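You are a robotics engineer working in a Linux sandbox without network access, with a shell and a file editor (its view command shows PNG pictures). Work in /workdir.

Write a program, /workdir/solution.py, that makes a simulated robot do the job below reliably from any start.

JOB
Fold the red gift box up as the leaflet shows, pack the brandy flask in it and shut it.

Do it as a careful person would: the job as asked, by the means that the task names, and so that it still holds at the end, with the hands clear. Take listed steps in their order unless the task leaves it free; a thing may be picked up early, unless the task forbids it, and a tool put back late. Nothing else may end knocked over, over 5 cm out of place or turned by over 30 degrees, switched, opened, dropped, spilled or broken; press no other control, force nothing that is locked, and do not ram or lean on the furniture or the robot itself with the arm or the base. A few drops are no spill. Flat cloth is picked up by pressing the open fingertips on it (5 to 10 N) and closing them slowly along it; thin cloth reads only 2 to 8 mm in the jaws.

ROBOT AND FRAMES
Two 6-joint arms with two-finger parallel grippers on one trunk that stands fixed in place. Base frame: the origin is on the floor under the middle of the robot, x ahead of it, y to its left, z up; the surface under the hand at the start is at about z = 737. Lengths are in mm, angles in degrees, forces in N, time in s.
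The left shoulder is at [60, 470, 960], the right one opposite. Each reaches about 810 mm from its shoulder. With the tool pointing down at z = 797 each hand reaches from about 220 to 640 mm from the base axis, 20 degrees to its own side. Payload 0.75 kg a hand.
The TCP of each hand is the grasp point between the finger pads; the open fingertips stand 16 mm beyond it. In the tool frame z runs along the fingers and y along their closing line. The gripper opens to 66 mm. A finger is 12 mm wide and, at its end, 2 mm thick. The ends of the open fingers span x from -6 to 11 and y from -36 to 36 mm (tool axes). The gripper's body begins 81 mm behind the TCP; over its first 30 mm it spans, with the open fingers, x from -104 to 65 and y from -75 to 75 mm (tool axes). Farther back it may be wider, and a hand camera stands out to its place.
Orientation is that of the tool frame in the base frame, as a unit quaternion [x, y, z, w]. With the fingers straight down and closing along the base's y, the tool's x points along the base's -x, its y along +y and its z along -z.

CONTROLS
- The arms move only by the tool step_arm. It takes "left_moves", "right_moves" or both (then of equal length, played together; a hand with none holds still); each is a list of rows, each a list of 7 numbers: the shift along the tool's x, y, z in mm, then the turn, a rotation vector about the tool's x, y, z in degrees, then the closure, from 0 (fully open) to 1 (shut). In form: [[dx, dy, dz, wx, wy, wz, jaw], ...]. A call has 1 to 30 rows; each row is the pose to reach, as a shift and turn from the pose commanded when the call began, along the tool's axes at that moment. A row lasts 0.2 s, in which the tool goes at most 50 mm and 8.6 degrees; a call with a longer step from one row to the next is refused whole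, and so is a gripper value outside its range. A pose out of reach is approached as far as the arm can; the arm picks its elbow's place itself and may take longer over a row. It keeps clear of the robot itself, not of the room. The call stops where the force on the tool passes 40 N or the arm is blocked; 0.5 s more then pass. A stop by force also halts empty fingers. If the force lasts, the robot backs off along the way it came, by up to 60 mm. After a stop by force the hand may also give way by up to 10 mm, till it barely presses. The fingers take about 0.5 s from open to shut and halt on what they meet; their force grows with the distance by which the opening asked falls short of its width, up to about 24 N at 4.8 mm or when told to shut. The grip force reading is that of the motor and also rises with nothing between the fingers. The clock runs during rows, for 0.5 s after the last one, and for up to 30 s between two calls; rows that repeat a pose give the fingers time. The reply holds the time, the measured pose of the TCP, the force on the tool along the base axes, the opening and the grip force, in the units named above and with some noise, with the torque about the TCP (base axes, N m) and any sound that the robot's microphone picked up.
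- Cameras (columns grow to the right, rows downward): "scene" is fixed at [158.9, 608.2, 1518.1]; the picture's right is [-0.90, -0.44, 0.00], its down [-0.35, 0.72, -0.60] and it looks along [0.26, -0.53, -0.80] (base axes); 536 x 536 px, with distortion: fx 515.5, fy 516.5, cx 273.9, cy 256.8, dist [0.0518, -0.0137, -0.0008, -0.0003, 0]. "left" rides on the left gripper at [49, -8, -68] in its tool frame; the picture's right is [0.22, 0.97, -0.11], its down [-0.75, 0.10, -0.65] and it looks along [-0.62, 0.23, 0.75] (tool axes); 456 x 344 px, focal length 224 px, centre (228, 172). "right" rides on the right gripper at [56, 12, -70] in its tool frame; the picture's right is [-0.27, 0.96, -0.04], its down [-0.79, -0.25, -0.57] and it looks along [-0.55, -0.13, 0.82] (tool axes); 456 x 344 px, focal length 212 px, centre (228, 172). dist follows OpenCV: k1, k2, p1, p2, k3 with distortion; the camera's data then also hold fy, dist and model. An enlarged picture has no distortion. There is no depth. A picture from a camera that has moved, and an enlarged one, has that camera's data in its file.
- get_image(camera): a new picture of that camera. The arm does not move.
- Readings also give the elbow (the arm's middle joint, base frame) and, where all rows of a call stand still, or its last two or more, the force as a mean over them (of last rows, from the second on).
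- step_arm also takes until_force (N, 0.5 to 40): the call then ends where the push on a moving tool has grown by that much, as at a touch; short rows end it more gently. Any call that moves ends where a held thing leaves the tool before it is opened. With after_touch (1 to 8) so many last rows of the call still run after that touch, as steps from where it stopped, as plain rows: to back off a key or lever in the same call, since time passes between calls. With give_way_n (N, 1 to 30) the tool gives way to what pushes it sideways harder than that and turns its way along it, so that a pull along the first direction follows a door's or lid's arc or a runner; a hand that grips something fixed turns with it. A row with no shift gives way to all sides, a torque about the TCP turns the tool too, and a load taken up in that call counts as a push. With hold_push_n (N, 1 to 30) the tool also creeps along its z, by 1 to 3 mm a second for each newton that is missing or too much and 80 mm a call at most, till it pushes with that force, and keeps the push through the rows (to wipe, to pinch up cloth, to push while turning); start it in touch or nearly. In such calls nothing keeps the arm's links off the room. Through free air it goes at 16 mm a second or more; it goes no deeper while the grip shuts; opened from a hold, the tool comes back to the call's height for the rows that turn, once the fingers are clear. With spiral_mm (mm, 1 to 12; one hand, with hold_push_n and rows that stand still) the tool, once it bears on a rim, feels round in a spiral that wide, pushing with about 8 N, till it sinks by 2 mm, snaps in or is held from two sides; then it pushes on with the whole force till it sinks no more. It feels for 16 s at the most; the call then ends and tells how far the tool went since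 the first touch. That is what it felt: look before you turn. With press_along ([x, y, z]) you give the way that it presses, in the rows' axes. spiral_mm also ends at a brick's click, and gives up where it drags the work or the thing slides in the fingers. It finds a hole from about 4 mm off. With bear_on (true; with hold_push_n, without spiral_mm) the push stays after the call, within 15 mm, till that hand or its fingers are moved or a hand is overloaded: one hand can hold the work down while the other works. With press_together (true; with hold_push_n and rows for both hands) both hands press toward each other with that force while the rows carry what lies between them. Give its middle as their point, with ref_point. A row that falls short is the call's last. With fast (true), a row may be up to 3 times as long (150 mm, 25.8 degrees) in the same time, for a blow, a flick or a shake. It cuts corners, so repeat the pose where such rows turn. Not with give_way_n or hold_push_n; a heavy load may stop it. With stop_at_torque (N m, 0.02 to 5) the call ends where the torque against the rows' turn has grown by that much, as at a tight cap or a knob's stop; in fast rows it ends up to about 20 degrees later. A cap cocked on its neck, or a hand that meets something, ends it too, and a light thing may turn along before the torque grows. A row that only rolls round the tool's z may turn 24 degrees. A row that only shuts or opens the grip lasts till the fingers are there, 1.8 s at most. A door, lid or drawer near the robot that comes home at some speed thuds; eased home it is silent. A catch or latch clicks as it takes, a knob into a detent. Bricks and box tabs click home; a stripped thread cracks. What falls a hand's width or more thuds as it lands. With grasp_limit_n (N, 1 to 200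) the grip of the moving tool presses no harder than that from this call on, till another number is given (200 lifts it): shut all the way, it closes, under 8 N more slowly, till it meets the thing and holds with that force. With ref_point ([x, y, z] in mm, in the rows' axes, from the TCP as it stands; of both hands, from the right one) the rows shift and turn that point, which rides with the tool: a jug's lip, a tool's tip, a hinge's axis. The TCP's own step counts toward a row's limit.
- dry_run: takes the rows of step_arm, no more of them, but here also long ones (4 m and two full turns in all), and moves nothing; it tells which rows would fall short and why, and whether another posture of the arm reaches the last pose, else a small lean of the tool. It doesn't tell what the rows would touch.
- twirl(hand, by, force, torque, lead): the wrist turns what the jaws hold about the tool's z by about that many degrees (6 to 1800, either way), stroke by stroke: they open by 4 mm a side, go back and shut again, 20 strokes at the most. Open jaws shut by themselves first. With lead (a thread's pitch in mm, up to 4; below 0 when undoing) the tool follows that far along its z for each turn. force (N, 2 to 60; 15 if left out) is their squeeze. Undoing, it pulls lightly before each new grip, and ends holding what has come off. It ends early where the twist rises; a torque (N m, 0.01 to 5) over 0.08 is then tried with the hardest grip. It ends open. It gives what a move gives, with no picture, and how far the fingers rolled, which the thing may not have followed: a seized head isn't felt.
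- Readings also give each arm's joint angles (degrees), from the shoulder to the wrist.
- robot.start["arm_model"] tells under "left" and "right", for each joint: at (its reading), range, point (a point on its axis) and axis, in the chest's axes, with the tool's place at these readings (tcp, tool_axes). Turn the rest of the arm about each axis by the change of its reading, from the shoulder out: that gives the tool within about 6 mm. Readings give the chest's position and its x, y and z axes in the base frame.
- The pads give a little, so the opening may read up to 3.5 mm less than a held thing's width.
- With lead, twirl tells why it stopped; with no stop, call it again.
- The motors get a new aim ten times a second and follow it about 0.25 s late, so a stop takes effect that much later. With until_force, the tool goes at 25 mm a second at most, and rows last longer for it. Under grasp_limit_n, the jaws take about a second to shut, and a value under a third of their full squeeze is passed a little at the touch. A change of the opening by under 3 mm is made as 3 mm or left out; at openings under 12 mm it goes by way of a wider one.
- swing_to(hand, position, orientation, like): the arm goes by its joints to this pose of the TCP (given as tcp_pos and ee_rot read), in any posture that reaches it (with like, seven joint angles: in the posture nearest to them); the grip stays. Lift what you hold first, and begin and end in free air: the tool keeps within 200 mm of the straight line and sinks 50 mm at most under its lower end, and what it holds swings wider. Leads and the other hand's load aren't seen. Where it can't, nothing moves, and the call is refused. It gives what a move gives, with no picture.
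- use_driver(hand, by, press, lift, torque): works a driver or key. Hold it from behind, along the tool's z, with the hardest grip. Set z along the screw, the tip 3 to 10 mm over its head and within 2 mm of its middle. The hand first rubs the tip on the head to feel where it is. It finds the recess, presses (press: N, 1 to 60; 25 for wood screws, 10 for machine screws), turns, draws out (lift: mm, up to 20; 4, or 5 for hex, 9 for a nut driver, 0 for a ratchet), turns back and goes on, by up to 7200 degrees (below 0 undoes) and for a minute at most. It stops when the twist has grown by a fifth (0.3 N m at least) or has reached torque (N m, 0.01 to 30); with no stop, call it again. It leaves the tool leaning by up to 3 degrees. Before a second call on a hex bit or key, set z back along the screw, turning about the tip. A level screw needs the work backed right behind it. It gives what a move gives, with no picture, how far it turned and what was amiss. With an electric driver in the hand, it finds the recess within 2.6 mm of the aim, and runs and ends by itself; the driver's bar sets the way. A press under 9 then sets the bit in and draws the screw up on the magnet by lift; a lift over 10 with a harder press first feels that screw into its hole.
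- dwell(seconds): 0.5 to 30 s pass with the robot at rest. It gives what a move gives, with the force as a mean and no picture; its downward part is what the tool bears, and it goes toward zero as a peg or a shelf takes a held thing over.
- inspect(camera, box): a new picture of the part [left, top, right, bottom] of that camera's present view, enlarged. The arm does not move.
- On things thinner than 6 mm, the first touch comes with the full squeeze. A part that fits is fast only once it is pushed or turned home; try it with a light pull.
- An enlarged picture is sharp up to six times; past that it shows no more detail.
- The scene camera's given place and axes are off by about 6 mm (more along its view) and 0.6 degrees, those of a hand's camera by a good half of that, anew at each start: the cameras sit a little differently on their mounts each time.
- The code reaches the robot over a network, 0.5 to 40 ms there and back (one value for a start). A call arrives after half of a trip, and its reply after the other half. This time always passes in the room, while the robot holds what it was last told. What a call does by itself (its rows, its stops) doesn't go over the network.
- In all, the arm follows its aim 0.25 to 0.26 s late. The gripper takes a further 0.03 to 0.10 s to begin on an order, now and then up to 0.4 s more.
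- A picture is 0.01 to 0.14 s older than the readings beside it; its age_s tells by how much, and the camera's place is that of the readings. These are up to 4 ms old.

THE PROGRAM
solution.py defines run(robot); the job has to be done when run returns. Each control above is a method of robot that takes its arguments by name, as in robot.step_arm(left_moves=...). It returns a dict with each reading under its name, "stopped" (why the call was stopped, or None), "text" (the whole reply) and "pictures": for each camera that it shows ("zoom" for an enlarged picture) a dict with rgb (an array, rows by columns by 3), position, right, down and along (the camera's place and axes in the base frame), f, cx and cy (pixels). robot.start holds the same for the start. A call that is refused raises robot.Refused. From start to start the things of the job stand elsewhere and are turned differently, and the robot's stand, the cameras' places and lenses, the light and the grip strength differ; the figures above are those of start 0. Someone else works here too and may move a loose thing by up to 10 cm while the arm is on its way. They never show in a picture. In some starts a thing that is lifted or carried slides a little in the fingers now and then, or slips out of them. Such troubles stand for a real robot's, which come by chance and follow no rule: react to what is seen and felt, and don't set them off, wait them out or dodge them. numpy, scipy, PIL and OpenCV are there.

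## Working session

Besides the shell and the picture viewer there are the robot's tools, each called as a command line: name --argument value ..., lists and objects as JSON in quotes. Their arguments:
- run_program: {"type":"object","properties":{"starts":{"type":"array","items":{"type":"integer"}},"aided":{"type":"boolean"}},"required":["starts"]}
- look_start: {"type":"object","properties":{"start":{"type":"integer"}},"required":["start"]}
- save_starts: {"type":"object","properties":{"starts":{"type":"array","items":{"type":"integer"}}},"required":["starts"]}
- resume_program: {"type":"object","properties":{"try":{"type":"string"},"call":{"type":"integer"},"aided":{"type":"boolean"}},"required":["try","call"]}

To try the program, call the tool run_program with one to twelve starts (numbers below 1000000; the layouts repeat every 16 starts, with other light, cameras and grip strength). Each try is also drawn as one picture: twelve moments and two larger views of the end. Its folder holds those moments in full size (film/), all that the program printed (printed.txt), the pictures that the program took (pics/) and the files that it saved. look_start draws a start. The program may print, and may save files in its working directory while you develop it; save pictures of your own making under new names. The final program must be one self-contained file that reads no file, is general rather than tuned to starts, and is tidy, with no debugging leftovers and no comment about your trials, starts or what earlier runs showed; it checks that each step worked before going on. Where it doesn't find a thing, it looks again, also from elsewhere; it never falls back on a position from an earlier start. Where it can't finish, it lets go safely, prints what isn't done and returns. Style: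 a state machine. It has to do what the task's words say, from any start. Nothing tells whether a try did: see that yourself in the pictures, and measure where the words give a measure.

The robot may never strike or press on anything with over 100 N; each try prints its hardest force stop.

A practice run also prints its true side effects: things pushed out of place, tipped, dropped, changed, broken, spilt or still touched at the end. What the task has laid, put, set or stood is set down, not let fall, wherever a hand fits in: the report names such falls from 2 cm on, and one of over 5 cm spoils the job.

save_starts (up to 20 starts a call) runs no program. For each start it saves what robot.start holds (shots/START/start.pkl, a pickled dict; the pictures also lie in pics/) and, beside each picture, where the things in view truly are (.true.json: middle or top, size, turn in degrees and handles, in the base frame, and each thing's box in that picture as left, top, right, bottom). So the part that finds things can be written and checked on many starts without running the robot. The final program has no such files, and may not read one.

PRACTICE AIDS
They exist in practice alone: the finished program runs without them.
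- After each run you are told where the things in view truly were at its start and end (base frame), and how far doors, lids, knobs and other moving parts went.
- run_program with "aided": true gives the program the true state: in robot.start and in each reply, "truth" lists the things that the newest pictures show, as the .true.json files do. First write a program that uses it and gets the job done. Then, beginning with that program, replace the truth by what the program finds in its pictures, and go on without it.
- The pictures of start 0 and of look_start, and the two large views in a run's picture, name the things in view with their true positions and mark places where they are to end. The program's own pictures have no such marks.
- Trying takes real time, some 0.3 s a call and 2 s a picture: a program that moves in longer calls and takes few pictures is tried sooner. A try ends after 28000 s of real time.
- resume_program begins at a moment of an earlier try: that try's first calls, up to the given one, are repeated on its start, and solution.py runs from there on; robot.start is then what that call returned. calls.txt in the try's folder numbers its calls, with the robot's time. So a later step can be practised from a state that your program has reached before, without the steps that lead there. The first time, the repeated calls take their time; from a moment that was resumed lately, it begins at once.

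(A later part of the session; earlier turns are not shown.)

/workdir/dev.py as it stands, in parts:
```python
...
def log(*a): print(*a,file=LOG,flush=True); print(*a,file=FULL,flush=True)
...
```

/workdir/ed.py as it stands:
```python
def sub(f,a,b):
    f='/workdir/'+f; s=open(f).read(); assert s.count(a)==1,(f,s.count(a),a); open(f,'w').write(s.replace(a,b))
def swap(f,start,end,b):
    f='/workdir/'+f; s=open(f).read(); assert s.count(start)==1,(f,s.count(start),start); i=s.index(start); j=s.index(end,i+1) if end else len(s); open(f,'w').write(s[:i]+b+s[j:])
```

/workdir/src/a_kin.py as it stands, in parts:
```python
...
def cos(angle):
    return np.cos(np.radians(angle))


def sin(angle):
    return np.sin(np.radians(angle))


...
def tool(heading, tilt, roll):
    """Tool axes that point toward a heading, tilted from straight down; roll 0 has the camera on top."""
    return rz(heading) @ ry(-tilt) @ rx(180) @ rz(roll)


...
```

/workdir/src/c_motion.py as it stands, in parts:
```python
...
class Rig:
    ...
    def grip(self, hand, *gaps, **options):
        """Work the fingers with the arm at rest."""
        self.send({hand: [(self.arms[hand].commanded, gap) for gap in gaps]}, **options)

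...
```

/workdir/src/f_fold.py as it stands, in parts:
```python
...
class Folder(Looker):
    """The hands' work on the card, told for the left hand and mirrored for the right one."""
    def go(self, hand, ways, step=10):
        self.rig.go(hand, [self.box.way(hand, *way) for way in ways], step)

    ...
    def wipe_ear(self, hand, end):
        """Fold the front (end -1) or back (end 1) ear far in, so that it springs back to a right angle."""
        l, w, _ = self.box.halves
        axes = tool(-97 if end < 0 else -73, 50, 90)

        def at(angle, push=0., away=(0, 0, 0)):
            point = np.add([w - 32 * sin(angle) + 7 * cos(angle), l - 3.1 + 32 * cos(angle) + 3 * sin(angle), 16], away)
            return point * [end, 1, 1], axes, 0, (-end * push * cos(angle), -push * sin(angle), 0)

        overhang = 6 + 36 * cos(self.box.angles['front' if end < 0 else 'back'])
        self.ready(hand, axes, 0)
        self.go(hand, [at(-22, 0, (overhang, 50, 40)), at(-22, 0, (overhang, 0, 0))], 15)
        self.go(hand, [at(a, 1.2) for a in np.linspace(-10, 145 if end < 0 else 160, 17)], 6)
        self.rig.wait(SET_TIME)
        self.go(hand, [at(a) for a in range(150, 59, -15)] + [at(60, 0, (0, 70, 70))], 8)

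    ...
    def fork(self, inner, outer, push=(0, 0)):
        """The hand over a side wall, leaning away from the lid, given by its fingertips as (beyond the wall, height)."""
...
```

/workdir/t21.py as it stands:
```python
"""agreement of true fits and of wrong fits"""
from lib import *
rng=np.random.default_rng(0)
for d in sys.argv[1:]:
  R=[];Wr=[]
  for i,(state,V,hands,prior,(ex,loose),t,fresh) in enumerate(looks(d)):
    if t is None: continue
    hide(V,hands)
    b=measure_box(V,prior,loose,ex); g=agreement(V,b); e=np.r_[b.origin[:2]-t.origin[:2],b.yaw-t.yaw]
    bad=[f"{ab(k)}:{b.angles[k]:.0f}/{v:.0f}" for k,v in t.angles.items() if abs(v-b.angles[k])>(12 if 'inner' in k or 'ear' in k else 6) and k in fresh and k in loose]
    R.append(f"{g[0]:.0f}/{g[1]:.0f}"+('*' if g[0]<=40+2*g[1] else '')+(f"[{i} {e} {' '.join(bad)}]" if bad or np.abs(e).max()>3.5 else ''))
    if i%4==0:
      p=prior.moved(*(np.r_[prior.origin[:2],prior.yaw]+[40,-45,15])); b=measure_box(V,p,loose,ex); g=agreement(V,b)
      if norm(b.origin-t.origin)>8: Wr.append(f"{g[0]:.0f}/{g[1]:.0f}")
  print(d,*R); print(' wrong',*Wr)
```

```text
truly, parts that move: red gift box left front ear turns from 90 (shut) to 0 (open) degrees: -0 at the start, -0.1 to 159.2 on the way, 89.5 at the end; red gift box front wall turns from 90 (shut) to 0 (open) degrees: 0 at the start, 0 to 91.4 on the way, 89.1 at the end; red gift box left outer wall turns from 90 (shut) to 0 (open) degrees: -0 at the start, -3.5 to 90 on the way, 89.4 at the end; red gift box left wall top turns from 90 (shut) to 0 (open) degrees: -0 at the start, -0 to 127.6 on the way, 87.8 at the end; red gift box left inner wall turns from 90 (shut) to 0 (open) degrees: 0 at the start, -1.9 to 109.5 on the way, 91.4 at the end; red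 gift box left back ear turns from 90 (shut) to 0 (open) degrees: 0 at the start, -3.9 to 152.4 on the way, 89.5 at the end; red gift box back wall turns from 90 (shut) to 0 (open) degrees: -0 at the start, -0 to 137.2 on the way, 91.4 at the end; red gift box right back ear turns from 90 (shut) to 0 (open) degrees: 0 at the start, -3.9 to 148.1 on the way, 89.5 at the end

start 186: the program ran to its end; ended at 1320 s after 597 calls; force stops 0; side effects: none; picture: runs/078_start186/film.png
truly, at the start (base frame, mm): red gift box middle [320.0, 106.0, 735.0], turned -48.0 degrees; brandy flask middle [334.0, -264.0, 746.0], turned 29.0 degrees; red gift box inside top [323.0, 108.0, 736.0], turned -48.0 degrees; red gift box right inner wall middle [432.0, -17.0, 735.0], turned to 0.0 degrees (shut 90.0, open 0.0); red gift box right front ear middle [338.0, -25.0, 735.0], turned to -0.0 degrees (shut 90.0, open 0.0); red gift box right wall top middle [415.0, 2.0, 735.0], turned to 0.0 degrees (shut 90.0, open 0.0); red gift box right outer wall middle [396.0, 22.0, 735.0], turned to -0.0 degrees (shut 90.0, open 0.0); red gift box right back ear middle [449.0, 76.0, 735.0], turned to 0.0 degrees (shut 90.0, open 0.0); red gift box front wall middle [264.0, 54.0, 735.0], turned to 0.0 degrees (shut 90.0, open 0.0); leaflet middle [640.0, 37.0, 866.0], turned -92.0 degrees; red gift box back wall middle [377.0, 157.0, 735.0], turned to -0.0 degrees (shut 90.0, open 0.0); red gift box left outer wall middle [244.0, 189.0, 735.0], turned to -0.0 degrees (shut 90.0, open 0.0); red gift box left back ear middle [303.0, 236.0, 735.0], turned to 0.0 degrees (shut 90.0, open 0.0); red gift box left wall top middle [226.0, 209.0, 735.0], turned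 to 0.0 degrees (shut 90.0, open 0.0); red gift box lid middle [432.0, 208.0, 735.0], turned to -0.0 degrees (shut 90.0, open 0.0); red gift box left inner wall middle [208.0, 228.0, 735.0], turned to 0.0 degrees (shut 90.0, open 0.0)
truly, at the end (base frame, mm): red gift box middle [345.0, 33.0, 735.0], turned -72.0 degrees; red gift box inside top [349.0, 34.0, 736.0], turned -72.0 degrees; red gift box right wall top middle [372.0, -49.0, 781.0], turned to 94.7 degrees (shut 90.0, open 0.0); red gift box right front ear middle [343.0, -58.0, 757.0], turned to 89.4 degrees (shut 90.0, open 0.0); red gift box right outer wall middle [373.0, -52.0, 758.0], turned to 89.4 degrees (shut 90.0, open 0.0); red gift box right lid wing middle [370.0, -41.0, 763.0], turned to 88.4 degrees (shut 90.0, open 0.0); red gift box right inner wall middle [371.0, -45.0, 758.0], turned to 84.5 degrees (shut 90.0, open 0.0); red gift box right back ear middle [400.0, -39.0, 756.0], turned to 89.5 degrees (shut 90.0, open 0.0); red gift box lid middle [345.0, 33.0, 779.0], turned to 91.3 degrees (shut 90.0, open 0.0); red gift box front wall middle [294.0, 16.0, 758.0], turned to 89.2 degrees (shut 90.0, open 0.0); red gift box tuck flap middle [297.0, 17.0, 757.0], turned to 88.2 degrees (shut 90.0, open 0.0); red gift box back wall middle [395.0, 49.0, 758.0], turned to 91.4 degrees (shut 90.0, open 0.0); red gift box left wall top middle [318.0, 115.0, 781.0], turned to 95.0 degrees (shut 90.0, open 0.0); red gift box left lid wing middle [320.0, 107.0, 763.0], turned to 88.6 degrees (shut 90.0, open 0.0); red gift box left front ear middle [289.0, 105.0, 757.0], turned to 89.4 degrees (shut 90.0, open 0.0); red gift box left inner wall middle [319.0, 111.0, 758.0], turned to 84.1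 degrees (shut 90.0, open 0.0)
truly, parts that move: red gift box right inner wall turns from 90 (shut) to 0 (open) degrees: 0 at the start, -0.7 to 120.2 on the way, 84.5 at the end; red gift box right front ear turns from 90 (shut) to 0 (open) degrees: -0 at the start, -0 to 161.4 on the way, 89.4 at the end; red gift box right wall top turns from 90 (shut) to 0 (open) degrees: 0 at the start, 0 to 132.7 on the way, 94.7 at the end; red gift box right outer wall turns from 90 (shut) to 0 (open) degrees: -0 at the start, -3.5 to 90.7 on the way, 89.4 at the end; red gift box right back ear turns from 90 (shut) to 0 (open) degrees: 0 at the start, -3.7 to 151.8 on the way, 89.5 at the end; red gift box front wall turns from 90 (shut) to 0 (open) degrees: 0 at the start, 0 to 91.1 on the way, 89.2 at the end; red gift box back wall turns from 90 (shut) to 0 (open) degrees: -0 at the start, -0 to 137 on the way, 91.4 at the end; red gift box left outer wall turns from 90 (shut) to 0 (open) degrees: -0 at the start, -8.3 to 90.5 on the way, 89.4 at the end

start 187: the program ran to its end; ended at 1650 s after 743 calls; force stops 0; side effects: none; picture: runs/078_start187/film.png
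truly, at the start (base frame, mm): red gift box middle [348.0, 141.0, 746.0], turned -94.0 degrees; brandy flask middle [360.0, -122.0, 757.0], turned 92.0 degrees; red gift box inside top [351.0, 141.0, 747.0], turned -94.0 degrees; red gift box left outer wall middle [357.0, 261.0, 746.0], turned to -0.0 degrees (shut 90.0, open 0.0); red gift box left back ear middle [426.0, 249.0, 746.0], turned to 0.0 degrees (shut 90.0, open 0.0); red gift box left wall top middle [359.0, 289.0, 746.0], turned to 0.0 degrees (shut 90.0, open 0.0); red gift box left front ear middle [288.0, 260.0, 746.0], turned to -0.0 degrees (shut 90.0, open 0.0); red gift box back wall middle [418.0, 136.0, 746.0], turned to -0.0 degrees (shut 90.0, open 0.0); red gift box front wall middle [278.0, 146.0, 746.0], turned to 0.0 degrees (shut 90.0, open 0.0); red gift box left inner wall middle [361.0, 315.0, 746.0], turned to 0.0 degrees (shut 90.0, open 0.0); red gift box left lid wing middle [495.0, 232.0, 746.0], turned to 0.0 degrees (shut 90.0, open 0.0); red gift box right inner wall middle [334.0, -33.0, 746.0], turned to 0.0 degrees (shut 90.0, open 0.0); red gift box right wall top middle [336.0, -6.0, 746.0], turned to 0.0 degrees (shut 90.0, open 0.0); red gift box right front ear middle [270.0, 33.0, 746.0], turned to -0.0 degrees (shut 90.0, open 0.0); red gift box lid middle [486.0, 130.0, 746.0], turned to -0.0 degrees (shut 90.0, open 0.0); red gift box right outer wall middle [339.0, 21.0, 746.0], turned to -0.0 degrees (shut 90.0, open 0.0)
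truly, at the end (base frame, mm): red gift box middle [340.0, 40.0, 746.0], turned -84.0 degrees; brandy flask middle [340.0, 41.0, 760.0], turned 96.0 degrees; red gift box inside top [343.0, 41.0, 747.0], turned -84.0 degrees; red gift box right wall top middle [349.0, -53.0, 793.0], turned to 92.9 degrees (shut 90.0, open 0.0); red gift box right front ear middle [323.0, -55.0, 769.0], turned to 89.4 degrees (shut 90.0, open 0.0); red gift box right outer wall middle [349.0, -56.0, 770.0], turned to 89.4 degrees (shut 90.0, open 0.0); red gift box right lid wing middle [349.0, -45.0, 774.0], turned to 88.6 degrees (shut 90.0, open 0.0); red gift box right inner wall middle [349.0, -49.0, 770.0], turned to 86.2 degrees (shut 90.0, open 0.0); red gift box right back ear middle [375.0, -50.0, 768.0], turned to 89.4 degrees (shut 90.0, open 0.0); red gift box lid middle [340.0, 41.0, 791.0], turned to 91.5 degrees (shut 90.0, open 0.0); red gift box front wall middle [293.0, 36.0, 769.0], turned to 89.0 degrees (shut 90.0, open 0.0); red gift box tuck flap middle [296.0, 36.0, 768.0], turned to 88.0 degrees (shut 90.0, open 0.0); red gift box back wall middle [386.0, 45.0, 770.0], turned to 91.5 degrees (shut 90.0, open 0.0); red gift box left wall top middle [331.0, 134.0, 793.0], turned to 94.3 degrees (shut 90.0, open 0.0); red gift box left lid wing middle [332.0, 126.0, 774.0], turned to 88.6 degrees (shut 90.0, open 0.0); red gift box left inner wall middle [331.0, 130.0, 770.0], turned to 84.8 degrees (shut 90.0, open 0.0)
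truly, parts that move: red gift box left outer wall turns from 90 (shut) to 0 (open) degrees: -0 at the start, -9.2 to 90.2 on the way, 89.4 at the end; red gift box left back ear turns from 90 (shut) to 0 (open) degrees: 0 at the start, -4.6 to 146.2 on the way, 89.4 at the end; red gift box left wall top turns from 90 (shut) to 0 (open) degrees: 0 at the start, -3 to 136.1 on the way, 94.3 at the end; red gift box left front ear turns from 90 (shut) to 0 (open) degrees: -0 at the start, -0 to 162.1 on the way, 89.4 at the end; red gift box back wall turns from 90 (shut) to 0 (open) degrees: -0 at the start, -0 to 137.7 on the way, 91.5 at the end; red gift box front wall turns from 90 (shut) to 0 (open) degrees: 0 at the start, 0 to 91.5 on the way, 89 at the end; red gift box left inner wall turns from 90 (shut) to 0 (open) degrees: 0 at the start, -1.4 to 114.9 on the way, 84.8 at the end; red gift box left lid wing turns from 90 (shut) to 0 (open) degrees: 0 at the start, 0 to 126.5 on the way, 88.6 at the end
fold the side walls: the right inner wall did not roll over
fold the side walls: the right inner wall did not roll over
fold the side walls: the right side wall did not click home

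start 189: the program ran to its end; ended at 1343 s after 617 calls; force stops 0; side effects: none; picture: runs/078_start189/film.png
truly, at the start (base frame, mm): red gift box middle [325.0, 136.0, 743.0], turned -106.0 degrees; brandy flask middle [273.0, -199.0, 754.0], turned 48.0 degrees; red gift box inside top [329.0, 135.0, 744.0], turned -106.0 degrees; red gift box left outer wall middle [357.0, 250.0, 743.0], turned to -0.0 degrees (shut 90.0, open 0.0); red gift box left back ear middle [427.0, 222.0, 743.0], turned to 0.0 degrees (shut 90.0, open 0.0); red gift box left wall top middle [365.0, 278.0, 743.0], turned to -0.0 degrees (shut 90.0, open 0.0); red gift box left inner wall middle [373.0, 305.0, 743.0], turned to 0.0 degrees (shut 90.0, open 0.0); red gift box left front ear middle [283.0, 262.0, 743.0], turned to -0.0 degrees (shut 90.0, open 0.0); red gift box back wall middle [399.0, 115.0, 743.0], turned to -0.0 degrees (shut 90.0, open 0.0); red gift box front wall middle [252.0, 157.0, 743.0], turned to 0.0 degrees (shut 90.0, open 0.0); red gift box left lid wing middle [499.0, 190.0, 743.0], turned to 0.0 degrees (shut 90.0, open 0.0); red gift box lid middle [471.0, 95.0, 743.0], turned to -0.0 degrees (shut 90.0, open 0.0); red gift box right inner wall middle [277.0, -33.0, 743.0], turned to 0.0 degrees (shut 90.0, open 0.0); red gift box right wall top middle [285.0, -6.0, 743.0], turned to -0.0 degrees (shut 90.0, open 0.0); red gift box right back ear middle [367.0, 10.0, 743.0], turned to 0.0 degrees (shut 90.0, open 0.0); red gift box right outer wall middle [293.0, 23.0, 743.0], turned to -0.0 degrees (shut 90.0, open 0.0)
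truly, at the end (base frame, mm): red gift box middle [340.0, 8.0, 743.0], turned -81.0 degrees; brandy flask middle [340.0, 6.0, 757.0], turned -81.0 degrees; red gift box inside top [343.0, 9.0, 744.0], turned -81.0 degrees; red gift box right wall top middle [354.0, -79.0, 795.0], turned to 94.0 degrees (shut 90.0, open 0.0); red gift box right front ear middle [325.0, -84.0, 768.0], turned to 89.4 degrees (shut 90.0, open 0.0); red gift box right outer wall middle [354.0, -82.0, 769.0], turned to 89.5 degrees (shut 90.0, open 0.0); red gift box right lid wing middle [352.0, -72.0, 774.0], turned to 88.3 degrees (shut 90.0, open 0.0); red gift box right inner wall middle [353.0, -76.0, 769.0], turned to 85.6 degrees (shut 90.0, open 0.0); red gift box right back ear middle [381.0, -75.0, 767.0], turned to 89.4 degrees (shut 90.0, open 0.0); red gift box lid middle [340.0, 8.0, 792.0], turned to 91.3 degrees (shut 90.0, open 0.0); red gift box front wall middle [289.0, 0.0, 769.0], turned to 89.0 degrees (shut 90.0, open 0.0); red gift box tuck flap middle [292.0, 1.0, 768.0], turned to 88.2 degrees (shut 90.0, open 0.0); red gift box back wall middle [389.0, 16.0, 769.0], turned to 91.5 degrees (shut 90.0, open 0.0); red gift box left wall top middle [326.0, 96.0, 795.0], turned to 94.6 degrees (shut 90.0, open 0.0); red gift box left lid wing middle [327.0, 88.0, 774.0], turned to 88.7 degrees (shut 90.0, open 0.0); red gift box left front ear middle [297.0, 91.0, 768.0], turned to 89.4 degrees (shut 90.0, open 0.0)
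truly, parts that move: red gift box left outer wall turns from 90 (shut) to 0 (open) degrees: -0 at the start, -7.3 to 90.5 on the way, 89.5 at the end; red gift box left back ear turns from 90 (shut) to 0 (open) degrees: 0 at the start, -4 to 152.4 on the way, 89.4 at the end; red gift box left wall top turns from 90 (shut) to 0 (open) degrees: -0 at the start, -1.3 to 127.7 on the way, 94.6 at the end; red gift box left inner wall turns from 90 (shut) to 0 (open) degrees: 0 at the start, 0 to 108.5 on the way, 84.7 at the end; red gift box left front ear turns from 90 (shut) to 0 (open) degrees: -0 at the start, -0 to 160.7 on the way, 89.4 at the end; red gift box back wall turns from 90 (shut) to 0 (open) degrees: -0 at the start, -0 to 137.3 on the way, 91.5 at the end; red gift box front wall turns from 90 (shut) to 0 (open) degrees: 0 at the start, 0 to 91 on the way, 89 at the end; red gift box left lid wing turns from 90 (shut) to 0 (open) degrees: 0 at the start, -1.4 to 109.6 on the way, 88.7 at the end
clear the table: stopped in row 5 (right hand): the held thing left the tool; the commanded pose is now the measured one

start 191: the program ran to its end; ended at 1364 s after 620 calls; force stops 0; side effects: none; picture: runs/078_start191/film.png
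truly, at the start (base frame, mm): red gift box middle [325.0, 116.0, 741.0], turned -86.0 degrees; brandy flask middle [440.0, -109.0, 752.0], turned -63.0 degrees; red gift box inside top [329.0, 116.0, 742.0], turned -86.0 degrees; red gift box left lid wing middle [460.0, 225.0, 741.0], turned to 0.0 degrees (shut 90.0, open 0.0); red gift box left back ear middle [387.0, 233.0, 741.0], turned to 0.0 degrees (shut 90.0, open 0.0); red gift box left wall top middle [315.0, 259.0, 741.0], turned to 0.0 degrees (shut 90.0, open 0.0); red gift box left inner wall middle [313.0, 283.0, 741.0], turned to 0.0 degrees (shut 90.0, open 0.0); red gift box left outer wall middle [317.0, 233.0, 741.0], turned to -0.0 degrees (shut 90.0, open 0.0); red gift box lid middle [466.0, 126.0, 741.0], turned to -0.0 degrees (shut 90.0, open 0.0); red gift box back wall middle [397.0, 121.0, 741.0], turned to -0.0 degrees (shut 90.0, open 0.0); red gift box tuck flap middle [533.0, 131.0, 741.0], turned to -0.0 degrees (shut 90.0, open 0.0); red gift box right inner wall middle [338.0, -52.0, 741.0], turned to 0.0 degrees (shut 90.0, open 0.0); red gift box right wall top middle [336.0, -27.0, 741.0], turned to 0.0 degrees (shut 90.0, open 0.0); red gift box right front ear middle [263.0, -2.0, 741.0], turned to -0.0 degrees (shut 90.0, open 0.0); red gift box right outer wall middle [334.0, -2.0, 741.0], turned to -0.0 degrees (shut 90.0, open 0.0); red gift box left front ear middle [247.0, 223.0, 741.0], turned to -0.0 degrees (shut 90.0, open 0.0)
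truly, at the end (base frame, mm): red gift box middle [348.0, 32.0, 741.0], turned -77.0 degrees; brandy flask middle [347.0, 28.0, 755.0], turned -78.0 degrees; red gift box inside top [351.0, 33.0, 742.0], turned -77.0 degrees; red gift box right wall top middle [369.0, -58.0, 785.0], turned to 93.5 degrees (shut 90.0, open 0.0); red gift box right front ear middle [341.0, -64.0, 762.0], turned to 89.4 degrees (shut 90.0, open 0.0); red gift box right outer wall middle [369.0, -61.0, 763.0], turned to 89.4 degrees (shut 90.0, open 0.0); red gift box right lid wing middle [367.0, -50.0, 767.0], turned to 88.4 degrees (shut 90.0, open 0.0); red gift box right inner wall middle [368.0, -54.0, 763.0], turned to 85.6 degrees (shut 90.0, open 0.0); red gift box right back ear middle [396.0, -51.0, 761.0], turned to 89.4 degrees (shut 90.0, open 0.0); red gift box lid middle [348.0, 32.0, 783.0], turned to 91.5 degrees (shut 90.0, open 0.0); red gift box front wall middle [299.0, 21.0, 763.0], turned to 89.2 degrees (shut 90.0, open 0.0); red gift box tuck flap middle [302.0, 21.0, 762.0], turned to 87.9 degrees (shut 90.0, open 0.0); red gift box back wall middle [395.0, 43.0, 763.0], turned to 91.3 degrees (shut 90.0, open 0.0); red gift box left wall top middle [327.0, 122.0, 785.0], turned to 94.4 degrees (shut 90.0, open 0.0); red gift box left lid wing middle [329.0, 115.0, 768.0], turned to 88.4 degrees (shut 90.0, open 0.0); red gift box left inner wall middle [327.0, 118.0, 763.0], turned to 84.6 degrees (shut 90.0, open 0.0)
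truly, parts that move: red gift box left lid wing turns from 90 (shut) to 0 (open) degrees: 0 at the start, 0 to 110.7 on the way, 88.4 at the end; red gift box left back ear turns from 90 (shut) to 0 (open) degrees: 0 at the start, -4.9 to 127.2 on the way, 89.4 at the end; red gift box left wall top turns from 90 (shut) to 0 (open) degrees: 0 at the start, -2.6 to 133.1 on the way, 94.4 at the end; red gift box left inner wall turns from 90 (shut) to 0 (open) degrees: 0 at the start, 0 to 108.9 on the way, 84.6 at the end; red gift box left outer wall turns from 90 (shut) to 0 (open) degrees: -0 at the start, -9 to 89.9 on the way, 89.4 at the end; red gift box lid turns from 90 (shut) to 0 (open) degrees: -0 at the start, -55.8 to 91.5 on the way, 91.5 at the end; red gift box back wall turns from 90 (shut) to 0 (open) degrees: -0 at the start, -0 to 137.8 on the way, 91.3 at the end; red gift box tuck flap turns from 90 (shut) to 0 (open) degrees: -0 at the start, -0 to 122.9 on the way, 87.9 at the end
fold the side walls: the right inner wall did not roll over
```

```bash
cd /workdir; for s in 182 183 187 191 177; do echo == $s; grep -n "kink_side+1[26]\|raise_side\|roll_side\|latch_side+[78] \|straddle\|TROUBLE" runs/078_start$s/full.txt | head -11 | sed -E 's/^[0-9]+://; s/_side//; s/ t[0-9.]+ / /' | cut -c1-130; done
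```

```text
== 182
275 kink+12 ri=18 ro=74 rt=69 [ 1 -1 0] l -49,36,20 g2 F14 r -16,37,81 g40 F9
276 kink+12 ro=-0 rt=131 [ 1 -1 0] l -49,36,20 g2 F14 r -15,82,47 g39 F8
278 kink+16 rbe=81 ri=8 ro=17 rt=79 [ 1 -1 0] l -49,36,20 g2 F14 r -17,169,118 g66 F9
284 raise+7 [-1 -0 0] l -50,37,20 g2 F13 r -18,178,33 g40 F6
285 raise+8 rbe=105 ro=47 rt=107 [-1 -0 0] l -50,37,20 g2 F13 r -19,120,28 g40 F12
286 raise+10 back=65 ro=91 rt=68 [-1 -0 0] l -50,37,20 g2 F14 r -20,86,51 g40 F9
287 roll+3 ri=15 [-1 -0 0] l -50,37,20 g2 F14 r -16,77,46 g44 F8
288 roll+4 rbe=89 ri=104 rt=36 [1 1 0] l -49,38,20 g2 F2 r -5,79,24 g33 F3
289 roll+4 [1 1 0] l -49,38,20 g2 F16 r -4,79,21 g36 F11
290 latch+7 ri=110 rt=30 [1 1 0] l -49,38,20 g2 F14 r -4,79,21 g33 F11
291 latch+8 [ 0 -1 0] l -49,36,20 g2 F13 r -6,81,20 g32 F10
== 183
314 kink+12 rfe=93 ri=15 ro=79 rt=69 [ 0 -2 -0] l -47,36,11 g3 F16 r -18,28,83 g39 F9
315 kink+12 rfe=96 ro=-0 rt=134 [ 0 -3 -0] l -47,36,11 g3 F15 r -17,80,47 g39 F9
317 kink+16 rbe=83 ri=6 ro=17 rt=81 [ 0 -3 -0] l -47,36,11 g3 F14 r -15,171,123 g66 F9
323 raise+7 [-0 -2 -0] l -48,36,11 g3 F14 r -17,178,35 g41 F7
324 raise+8 rbe=106 ro=46 rt=109 [-0 -2 -0] l -48,36,11 g3 F14 r -19,119,29 g41 F14
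325 raise+10 rbe=103 ro=91 rt=72 [-0 -2 -0] l -48,36,11 g3 F15 r -20,84,55 g41 F9
326 roll+3 ri=10 [ 1 -0 1] l -47,37,10 g3 F12 r -13,76,48 g41 F9
327 roll+4 rbe=88 ri=95 ro=88 rt=49 [ 1 -0 1] l -47,37,10 g3 F11 r -4,77,20 g35 F8
328 latch+7 ri=110 rt=38 [ 2 -0 1] l -47,37,10 g3 F12 r -4,79,19 g30 F8
329 latch+8 [-0 -1 -0] l -48,36,10 g3 F12 r -7,80,18 g29 F4
  TROUBLE 329 ['fold', 'latch_side'] the right inner wall did not roll over
== 187
281 kink+12 rfe=93 ri=20 ro=74 rt=68 [-1 -0 -1] l -46,42,21 g2 F16 r -18,36,82 g39 F10
282 kink+12 rbe=84 rfe=98 ro=-0 rt=130 [-1 -0 -1] l -46,42,20 g2 F16 r -17,84,46 g39 F9
284 kink+16 rbe=79 ri=9 ro=16 rt=80 [-1 -0 -1] l -46,42,20 g2 F14 r -14,173,122 g66 F10
290 raise+7 [-2 0 -1] l -47,42,20 g2 F13 r -18,181,34 g40 F8
291 raise+8 rbe=108 ri=6 ro=45 rt=110 [-2 0 -1] l -47,42,20 g2 F14 r -21,123,28 g41 F16
292 raise+10 back=65 rbe=103 ri=8 ro=91 rt=71 [-2 0 -0] l -47,42,20 g2 F15 r -20,89,52 g40 F10
293 roll+3 ri=13 [0 2 1] l -46,43,20 g2 F16 r -12,80,48 g44 F10
294 roll+4 rbe=88 ri=98 ro=88 rt=47 [0 2 1] l -46,43,20 g2 F14 r -4,81,19 g34 F11
295 latch+7 ri=111 rt=38 [0 2 1] l -46,43,20 g2 F15 r -4,82,18 g29 F11
296 latch+8 [0 1 1] l -46,43,20 g2 F13 r -6,84,18 g28 F6
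  TROUBLE 296 ['fold', 'latch_side'] the right inner wall did not roll over
== 191
281 kink+12 ri=21 ro=76 rt=65 [1 1 1] l -49,41,18 g3 F10 r -17,37,80 g39 F11
282 kink+12 ro=-0 rt=128 [1 1 1] l -49,41,18 g3 F12 r -16,81,46 g39 F8
284 kink+16 ri=9 ro=17 rt=77 [1 1 1] l -49,41,18 g3 F11 r -13,166,116 g66 F10
290 raise+7 [ 0 -0 1] l -49,40,18 g3 F11 r -17,175,33 g38 F8
291 raise+8 rbe=106 ro=46 rt=106 [ 0 -0 1] l -49,40,18 g3 F13 r -18,120,27 g39 F14
292 raise+10 back=65 rbe=99 ro=88 rt=67 [ 0 -0 1] l -49,40,18 g3 F12 r -18,89,48 g39 F10
293 roll+3 rbe=104 ri=19 rt=64 [2 1 2] l -49,41,18 g3 F11 r -13,78,45 g41 F5
294 roll+4 rbe=90 ri=99 rt=35 [2 2 2] l -48,41,18 g3 F12 r -5,77,22 g37 F17
295 latch+7 ri=109 rt=28 [3 2 2] l -48,41,18 g3 F10 r -4,79,22 g33 F16
296 latch+8 [3 2 2] l -48,41,18 g3 F10 r -5,79,21 g32 F10
  TROUBLE 296 ['fold', 'latch_side'] the right inner wall did not roll over
== 177
322 kink+12 ri=20 ro=74 rt=72 [ 1 -0 1] l -48,41,16 g2 F12 r -17,37,80 g40 F9
323 kink+12 rfe=99 ro=-0 rt=136 [ 1 -0 1] l -48,41,16 g2 F14 r -17,80,44 g39 F8
325 kink+16 rfe=95 ri=10 ro=17 rt=81 [ 1 -1 1] l -48,41,16 g2 F13 r -15,166,116 g66 F9
331 raise+7 [-1 -2 0] l -50,40,16 g2 F12 r -17,174,32 g38 F7
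332 raise+8 rbe=111 rfe=111 ri=4 ro=38 rt=116 [-1 -1 0] l -49,40,15 g2 F14 r -17,125,26 g38 F21
333 raise+10 rbe=102 rfe=95 ri=10 ro=90 rt=77 [-1 -1 0] l -50,40,16 g2 F13 r -19,87,49 g38 F9
334 roll+3 ri=12 [ 0 -0 1] l -49,40,16 g2 F14 r -14,78,44 g42 F8
335 roll+4 rbe=89 ri=84 rt=68 [ 0 -0 1] l -49,40,16 g2 F14 r -6,83,13 g35 F8
336 latch+7 back=80 rfe=90 ri=110 [3 1 1] l -47,42,16 g2 F4 r -2,88,12 g10 F2
337 latch+7 [3 1 1] l -47,42,16 g2 F17 r -2,88,11 g11 F9
338 latch+7 [3 1 1] l -47,42,16 g2 F17 r -2,88,11 g8 F11
```

```bash
cd /workdir && cat > t29.py <<'EOF'
import glob,re,sys
for d in sorted(glob.glob('runs/'+sys.argv[1]+'_start*')):
    A={}; out=[]; hist=[]; size=''
    for l in open(d+'/full.txt'):
        if l.startswith('box'): size=re.findall(r'\[[^]]*\]',l)[1].replace('.','')
        if not l[0].isdigit(): continue
        w=l.split()[1]; new=dict(re.findall(r'(\w+)=(-?\d+)',l))
        if w=='latch_side+7' and len(out)<3: out.append(f"roll rt{A['rt']} ri{A['ri']} back{A['back']} {z}"); break
        A.update(new); z=re.findall(r' r (\S+ g\d+)',l)
        if 'back' in new: hist.append(w.split('_')[0][:4]+new['back'])
        if w=='raise_side+10' and not out: out.append(f"raise rt{A['rt']} be{A['rbe']} fe{A['rfe']} front{A['front']}")
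    print(d[5:8],d[14:],size,' '.join(hist[-4:]),'|',*out)
EOF
python t29.py '07[678]'
```

```text
076 10 [178 105  47] roll43 roll136 lay72 wipe76 | roll rt58 ri89 back76 ['-10,74,17 g37']
076 11 [194  92  48] roll40 roll137 lay73 roll76 | roll rt62 ri88 back76 ['-4,84,15 g35']
076 12 [180 105  53] roll46 roll137 lay70 wipe74 | roll rt58 ri91 back74 ['-10,74,24 g35']
076 13 [184 100  52] roll44 roll137 lay71 wipe74 | roll rt75 ri5 back74 ['-4,85,18 g34']
076 14 [189 106  54] roll137 lay70 wipe74 roll78 | roll rt-5 ri116 back78 ['-5,72,37 g47']
076 15 [191  98  45] wipe58 wipe62 take65 wipe75 | roll rt57 ri89 back75 ['-8,81,13 g36']
076 2 [178 110  55] lay69 wipe74 take69 wipe72 | roll rt47 ri103 back72 ['-14,70,29 g35']
076 3 [176 106  54] roll46 roll136 lay70 wipe73 | roll rt6 ri107 back73 ['-2,69,38 g48']
076 4 [195 111  48] roll45 roll137 lay71 wipe75 | roll rt55 ri89 back75 ['-12,82,18 g37']
076 5 [180 101  45] roll41 roll137 lay73 roll76 | roll rt56 ri91 back76 ['-9,76,14 g34']
076 7 [185  94  48] roll41 roll136 lay73 roll75 | roll rt59 ri89 back75 ['-4,78,19 g36']
076 9 [178 110  51] roll46 roll137 lay70 wipe74 | roll rt55 ri91 back74 ['-12,75,22 g35']
077 160 [192 106  51] roll45 roll137 lay71 wipe74 | raise rt73 be92 fe94 front89 roll rt54 ri91 back74 ['-11,77,25 g36']
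077 161 [189  98  45] wipe58 wipe62 kink69 rais74 | raise rt45 be94 fe93 front90 roll rt58 ri90 back74 ['-6,81,12 g37']
077 162 [178 110  54] roll48 roll136 lay69 wipe74 | raise rt75 be101 fe89 front90 roll rt59 ri88 back74 ['-12,74,26 g36']
077 163 [177 107  54] roll47 roll136 lay70 wipe73 | raise rt73 be101 fe88 front90 roll rt56 ri91 back73 ['-11,73,26 g35']
077 164 [195 111  48] wipe72 kink76 kink79 rais75 | raise rt2 be88 fe93 front83 roll rt56 ri90 back75 ['-12,83,21 g34']
077 166 [189  99  47] roll42 roll137 lay73 roll75 | raise rt71 be96 fe93 front90 roll rt59 ri86 back75 ['-6,81,17 g35']
077 168 [187 106  51] roll46 roll137 lay71 wipe75 | raise rt74 be104 fe90 front88 roll rt60 ri88 back75 ['-10,80,21 g35']
077 170 [180 106  48]  |
077 172 [179 105  53] roll47 roll137 lay70 wipe74 | raise rt69 be89 fe90 front85 roll rt54 ri92 back74 ['-11,73,25 g36']
077 173 [184 100  52] wipe57 wipe61 leav64 wipe74 | raise rt69 be95 fe90 front90 roll rt58 ri90 back74 ['-7,76,23 g35']
077 174 [190 106  54] roll46 roll136 lay70 wipe74 | raise rt72 be91 fe95 front85 roll rt59 ri92 back74 ['-10,79,25 g36']
077 175 [191  98  45] wipe58 wipe62 kink72 kink76 | raise rt50 be94 fe92 front88 roll rt59 ri90 back76 ['-7,82,13 g35']
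078 177 [189  98  45] roll39 roll136 lay73 wipe76 | raise rt77 be102 fe95 front90 roll rt68 ri84 back76 ['-6,83,13 g35']
078 178 [177 110  54] roll48 roll137 lay69 wipe75 | raise rt74 be107 fe90 front91 roll rt57 ri88 back75 ['-11,75,27 g35']
078 179 [176 106  54] roll47 roll136 lay70 wipe73 | raise rt73 be104 fe90 front90 roll rt57 ri89 back73 ['-11,73,25 g36']
078 180 [195 110  48] roll46 roll137 lay71 wipe76 | raise rt77 be96 fe95 front90 roll rt61 ri86 back76 ['-12,84,15 g36']
078 181 [180 101  45] roll42 roll136 lay72 rais76 | raise rt77 be97 fe95 front90 roll rt58 ri88 back76 ['-8,76,15 g35']
078 182 [190 100  47] wipe75 wipe58 wipe62 rais65 | raise rt68 be105 fe94 front90 roll rt36 ri104 back65 ['-4,79,21 g36']
078 183 [186  94  48] roll136 lay73 wipe53 wipe62 | raise rt72 be103 fe93 front89 roll rt49 ri95 back62 ['-4,77,20 g35']
078 185 [179 110  52] roll47 roll137 lay70 wipe74 | raise rt71 be104 fe92 front90 roll rt56 ri90 back74 ['-12,74,23 g35']
078 186 [179 105  47] roll43 roll136 lay72 wipe76 | raise rt74 be103 fe95 front90 roll rt60 ri86 back76 ['-11,76,16 g36']
078 187 [194  92  48] lay73 wipe54 wipe62 rais65 | raise rt71 be103 fe95 front89 roll rt47 ri98 back65 ['-4,81,19 g34']
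078 189 [184 100  52] roll44 roll137 lay71 wipe75 | raise rt73 be104 fe89 front85 roll rt59 ri92 back75 ['-7,78,22 g35']
078 191 [192  98  45] leav64 wipe55 wipe62 rais65 | raise rt67 be99 fe96 front87 roll rt35 ri99 back65 ['-5,77,22 g37']
```

```bash
cd /workdir && for s in 182 183 191 186; do echo == $s; grep "wipe_ear" runs/078_start$s/full.txt | grep "be=\|back=" | sed -E 's/ t[0-9.]+ / /; s/\[[^]]*\]//; s/ [lr] -[45][0-9],[34][0-9],[0-9]+ g[0-9] F[0-9]+//' | cut -c1-100; done; python t21.py 078_start183 | tail -3 | cut -c1-200; grep -h "look.*[lr]t:\|NO FIT" runs/078_start*/log.txt | cut -c1-90 | head -20
```

```text
== 182
223 wipe_ear+12 back=75 lbe=149  l 33,65,18 g0 F9
225 wipe_ear+14 lbe=88  l 26,181,86 g0 F10
263 wipe_ear+12 back=58 rbe=139  r 31,63,15 g0 F9
265 wipe_ear+14 back=62 rbe=81  r 24,181,84 g0 F10
== 183
258 wipe_ear+12 lbe=152  l 30,61,17 g0 F9
260 wipe_ear+14 lbe=90  l 24,179,87 g0 F10
302 wipe_ear+12 back=53 rbe=141  r 28,61,17 g0 F11
304 wipe_ear+14 back=62 rbe=83 rfe=89  r 23,178,85 g0 F9
== 191
229 wipe_ear+12 back=60 lbe=127  l 28,62,18 g0 F11
231 wipe_ear+14 lbe=74 lfe=78  l 26,182,86 g0 F10
269 wipe_ear+12 back=55 rbe=142  r 30,65,16 g0 F11
271 wipe_ear+14 back=62 rbe=83  r 26,181,85 g0 F10
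== 186
233 wipe_ear+11 lbe=-1  l 88,115,17 g0 F9
234 wipe_ear+12 back=76 lbe=152  l 35,57,17 g0 F10
236 wipe_ear+14 lbe=90  l 29,174,86 g0 F10
294 wipe_ear+12 rbe=151  r 35,59,16 g0 F10
296 wipe_ear+14 rbe=89  r 29,176,86 g0 F11
078_start183 107/16 187/10 157/7 205/12 206/14 167/11 173/13 167/12 163/14 170/15 225/7 171/12 164/14 191/9 200/9 193/12[15 [-0.  1.  0.] rbe:57/80 ri:33/59] 234/5[16 [-0.  1.  0.] ri:33/59] 144/12[17
 wrong 29/143 37/234 41/183 15/324 41/233 8/291 10/280 13/201 26/291 13/352 35/260 10/266
   look0 NO FIT
   look0 NO FIT
   look0 NO FIT
   look0 NO FIT
   look0 NO FIT
   look0 NO FIT
```

```bash
cd /workdir && cat > e.py <<'EOF'
from ed import *
sub('src/f_fold.py','''        axes = tool(-97 if end < 0 else -73, 50, 90)

        def at(angle, push=0., away=(0, 0, 0)):
            point = np.add([w - 32 * sin(angle) + 7 * cos(angle), l - 3.1 + 32 * cos(angle) + 3 * sin(angle), 16], away)
''','''        axes, lean = tool(-97 if end < 0 else -73, 50, 90), cos(self.box.angles['front' if end < 0 else 'back'])

        def at(angle, push=0., away=(0, 0, 0)):
            inward, outward = 32 * sin(angle) - 7 * cos(angle), 32 * cos(angle) + 3 * sin(angle)
            point = np.add([w - inward, l - 3.1 + outward, 16 + lean * max(inward, 0)], away)
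''')
sub('src/f_fold.py','''        overhang = 6 + 36 * cos(self.box.angles['front' if end < 0 else 'back'])
''','''        overhang = 6 + 36 * lean
''')
EOF
python e.py; grep -n "^#" runs/078_start182/log.txt | tr '\n' ' '; awk '/^#4[5-9][0-9]/{p=1} p' runs/078_start182/full.txt | grep -v "lift_off\|withdraw\|take_front" | sed -E 's/ t[0-9.]+ / /; s/_side//; s/ l -[45][0-9],[34][0-9],[0-9]+ g[0-9] F[0-9]+//' | cut -c1-90 | head -34; grep "^#" runs/078_start183/log.txt | tr '\n' ' '; grep "^#" runs/078_start191/log.txt | tr '\n' ' '
```

```text
1:#0 find the things 3:#79 clear the table 4:#95 clear the table 5:#96 fetch the blank 8:#113 fetch the blank 10:#152 raise the long walls 11:#193 fold the left ears 12:#230 fold the right ears 13:#270 fold the side walls 17:#308 fold the side walls 22:#347 fold the side walls 27:#412 fold the side walls 33:#467 fold the side walls 38:#535 fold the side walls #467 fold the side walls
469 leave_front_wall+2 [ 4 1 -0] l -17,158,138 g40 F11 r -47,35,23 g40 F2
   look26 err [82  3] [ 1. -2.  0.] ri:25/72
476 ready+1 [-1 2 -0] l -48,191,171 g36 F7
477 ready+1 [-1 2 -0] l -50,172,147 g36 F9
481 pinch+1 [-1 2 -0]
483 bear_on_front_wall+3 [-1 4 -1]
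   look27 err [76  5] [1. 0. 0.] ri:24/72
488 ready+1 [-1 -0 -0] r -15,178,110 g40 F7
489 raise+7 [-1 -0 -0] r -17,178,50 g40 F7
490 raise+8 [-1 -0 -0] r -23,120,39 g40 F8
491 raise+10 rbe=90 ro=90 [-1 -0 -0] r -20,85,52 g40 F11
492 roll+3 [-0 -0 1] r -16,77,46 g44 F9
493 roll+4 ri=101 ro=87 rt=52 [-0 -0 1] r -7,86,13 g35 F9
494 latch+7 ri=110 ro=90 rt=70 [1 2 1] r -3,90,12 g8 F6
495 latch+8 [1 1 1] r -5,91,13 g8 F4
496 latch+12 [1 1 1] r -6,91,12 g8 F5
497 latch+13 [-0 -1 -0] r -8,93,12 g8 F4
498 latch+13 [-0 -1 -0] r -8,93,12 g8 F4
499 latch+12 [-0 -1 -0] r -8,93,12 g8 F4
500 latch+13 [-0 -1 -0] r -8,93,12 g8 F7
501 latch+13 [-0 -1 -0] r -8,93,12 g8 F4
502 latch+12 [-0 -1 -0] r -6,93,13 g8 F2
503 latch+13 [-1 -1 -0] r -7,93,12 g8 F4
504 latch+13 [-1 -1 -0] r -7,93,13 g8 F1
505 latch+12 [-0 -1 -0] r -5,93,13 g8 F3
506 latch+13 ri=108 rt=73 [-1 -2 -0] r -6,94,13 g8 F4
507 latch+13 [-1 -2 -0] r -6,94,13 g8 F1
508 latch+12 ri=111 rt=69 [-0 -1 -0] r -5,93,14 g8 F5
509 latch+13 [-1 -1 -0] r -5,93,13 g8 F6
510 latch+13 [-0 -1 -0] r -4,93,14 g8 F9
511 latch+12 [-0 -1 -0] r -5,93,13 g8 F1
512 latch+13 ri=107 rt=73 [-1 -2 -0] r -6,94,13 g8 F7
513 latch+13 [-1 -2 -0] r -6,94,13 g8 F4
#0 find the things #97 clear the table #113 clear the table #114 fetch the blank #155 raise the long walls #209 fold the left ears #265 fold the right ears #309 fold the side walls #345 fold the side walls #384 fold the side walls #423 fold the side walls #471 fold the side walls #524 fold the tuck #542 fold the left wing #556 fold the right wing #589 pack the flask #622 pack the flask #623 guide the wings in #682 shut the lid #720 None #0 find the things #81 clear the table #99 clear the table #100 fetch the blank #158 raise the long walls #200 fold the left ears #236 fold the right ears #276 fold the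 side walls #311 fold the side walls #363 fold the side walls #418 fold the tuck #436 fold the left wing #450 fold the right wing #483 pack the flask #519 pack the flask #520 guide the wings in #579 shut the lid #620 None 
```

```bash
cd /workdir; for d in runs/07[678]_start*; do awk '/latch_side\+8 /{n=0;on=1} /latch_side\+12 /{n++} /heard: click/{if(on){printf "%d ",n; on=0}}' $d/full.txt; done; grep -n "options" src/*.py | cut -c1-100
```

```text
1 0 2 0 3 3 0 1 7 1 2 0 1 2 1 2 0 3 1 1 2 2 0 3 0 6 1 1 1 0 3 1 3 0 3 1 6 0 3 0 3 1 1 0 1 0 1 3 0 3 0 1 1 3 3 0 5 0 src/c_motion.py:123:    def send(self, commands, **options):
src/c_motion.py:126:            done = self.step({hand: rows[:30] for hand, rows in commands.items()
src/c_motion.py:129:    def step(self, commands, options):
src/c_motion.py:139:        reply = self.call('step_arm', **moves, **options)
src/c_motion.py:185:    def grip(self, hand, *gaps, **options):
src/c_motion.py:187:        self.send({hand: [(self.arms[hand].commanded, gap) for gap in gaps]}, **
```

```bash
cd /workdir && cat mk.py | head -30; cat > exp.py <<'EOF'
def _latch(self, hand):
    h = self.box.size[2]
    def clamp(sway=0., press=0., gap=.01, lift=0.):
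        return self.fork((sway - 3 - gap / 2, h - 33 + lift), (sway - 3 + gap / 2, h - 33 + lift), (0, -press))
    self.rig.grip(hand, 30, 24, 18, *[12] * 10, 0, 0, 0)
    self.go(hand, [clamp(0, 3)], 3)
    for gap in (8, 7, 6, 5):
        log('stroke',gap)
        self.rig.grip(hand, 12, 12, 16, 16)
        self.go(hand, [clamp(gap=16, lift=16)], 5)
        self.rig.grip(hand, gap, gap, gap)
        self.go(hand, [clamp(0, 12, gap)], 3)
        self.go(hand, [clamp(0, 0, gap)], 3)
        if 'click' in self.rig.heard: break
    raise KeyError
Folder.latch_side=_latch
EOF
python mk.py dev max=9 078_start182:467
```

```text
"""python mk.py -> final build;  python mk.py dev [truth] [stop=STATE] [RUN_startN:CALL]"""
import sys,glob,base64
s=''.join(open(f).read() for f in sorted(glob.glob('src/*.py'))); A=sys.argv[1:]
if A:
    r=None; stop='-'; mt=3
    for a in A:
        if a.startswith('stop='): stop=a[5:]
        elif a.startswith('max='): mt=int(a[4:])
        elif ':' in a: d,n=a.split(':'); r=base64.b64encode(open(f'runs/{d}/mark_{n}.pkl','rb').read()).decode()
    s+=open('dev.py').read()+open('exp.py').read()+f'MAXT={mt}\nRESUME={r!r}\nSTOP={stop!r}\nUSE_TRUTH={"truth" in A}\n'
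open('solution.py','w').write(s.rstrip()+'\n')
```

resume_program --try "078_start182" --call 467 --aided true

```text
start 182: the program ran to its end; ended at 1240 s after 39 calls; force stops 0; side effects: gift box front is still touched; gift box right side is still touched; gift box right inner is still touched; picture: runs/079_start182/film.png
truly, at the start (base frame, mm): red gift box middle [430.0, 172.0, 734.0], turned -68.0 degrees; brandy flask middle [504.0, -69.0, 745.0], turned 79.0 degrees; red gift box inside top [434.0, 174.0, 736.0], turned -68.0 degrees; red gift box left front ear middle [322.0, 250.0, 734.0], turned to -0.0 degrees (shut 90.0, open 0.0); red gift box left outer wall middle [387.0, 282.0, 734.0], turned to -0.0 degrees (shut 90.0, open 0.0); red gift box left wall top middle [377.0, 307.0, 734.0], turned to 0.0 degrees (shut 90.0, open 0.0); red gift box front wall middle [362.0, 146.0, 734.0], turned to 0.0 degrees (shut 90.0, open 0.0); red gift box left inner wall middle [368.0, 331.0, 734.0], turned to 0.0 degrees (shut 90.0, open 0.0); red gift box left back ear middle [456.0, 303.0, 734.0], turned to 0.0 degrees (shut 90.0, open 0.0); red gift box back wall middle [499.0, 200.0, 734.0], turned to -0.0 degrees (shut 90.0, open 0.0); red gift box right front ear middle [405.0, 41.0, 734.0], turned to -0.0 degrees (shut 90.0, open 0.0); red gift box left lid wing middle [530.0, 319.0, 734.0], turned to 0.0 degrees (shut 90.0, open 0.0); red gift box right outer wall middle [474.0, 63.0, 734.0], turned to -0.0 degrees (shut 90.0, open 0.0); red gift box lid middle [565.0, 226.0, 734.0], turned to -0.0 degrees (shut 90.0, open 0.0); red gift box right back ear middle [539.0, 94.0, 734.0], turned to 0.0 degrees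 (shut 90.0, open 0.0); red gift box right wall top middle [484.0, 38.0, 734.0], turned to 0.0 degrees (shut 90.0, open 0.0)
truly, at the end (base frame, mm): red gift box middle [368.0, 20.0, 734.0], turned -90.0 degrees; brandy flask middle [563.0, -310.0, 745.0], turned 76.0 degrees; red gift box inside top [371.0, 20.0, 736.0], turned -90.0 degrees; red gift box right inner wall middle [367.0, -67.0, 760.0], turned to 100.5 degrees (shut 90.0, open 0.0); red gift box right outer wall middle [367.0, -74.0, 758.0], turned to 90.2 degrees (shut 90.0, open 0.0); red gift box right front ear middle [339.0, -71.0, 756.0], turned to 89.7 degrees (shut 90.0, open 0.0); red gift box right wall top middle [367.0, -70.0, 782.0], turned to 80.0 degrees (shut 90.0, open 0.0); red gift box front wall middle [318.0, 21.0, 757.0], turned to 90.6 degrees (shut 90.0, open 0.0); red gift box left front ear middle [340.0, 112.0, 756.0], turned to 89.4 degrees (shut 90.0, open 0.0); red gift box left inner wall middle [368.0, 108.0, 758.0], turned to 84.1 degrees (shut 90.0, open 0.0); red gift box left wall top middle [368.0, 112.0, 781.0], turned to 95.0 degrees (shut 90.0, open 0.0); red gift box left outer wall middle [368.0, 115.0, 758.0], turned to 89.4 degrees (shut 90.0, open 0.0); red gift box right lid wing middle [417.0, -79.0, 830.0], turned to 1.1 degrees (shut 90.0, open 0.0); red gift box left back ear middle [397.0, 111.0, 757.0], turned to 89.4 degrees (shut 90.0, open 0.0); red gift box back wall middle [418.0, 20.0, 758.0], turned to 89.1 degrees (shut 90.0, open 0.0); red gift box lid middle [417.0, 20.0, 830.0], turned to 2.3 degrees (shut 90.0, open 0.0)
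truly, parts that move: red gift box left front ear turns from 90 (shut) to 0 (open) degrees: -0 at the start, -0 to 155.9 on the way, 89.4 at the end; red gift box left outer wall turns from 90 (shut) to 0 (open) degrees: -0 at the start, -12.9 to 90.5 on the way, 89.4 at the end; red gift box left wall top turns from 90 (shut) to 0 (open) degrees: 0 at the start, 0 to 139.5 on the way, 95 at the end; red gift box front wall turns from 90 (shut) to 0 (open) degrees: 0 at the start, 0 to 91 on the way, 90.6 at the end; red gift box left inner wall turns from 90 (shut) to 0 (open) degrees: 0 at the start, -0.5 to 119.1 on the way, 84.1 at the end; red gift box left back ear turns from 90 (shut) to 0 (open) degrees: 0 at the start, -3.7 to 149.7 on the way, 89.4 at the end; red gift box back wall turns from 90 (shut) to 0 (open) degrees: -0 at the start, -0.2 to 137 on the way, 89.1 at the end; red gift box right front ear turns from 90 (shut) to 0 (open) degrees: -0 at the start, -0 to 158.9 on the way, 89.7 at the end
```

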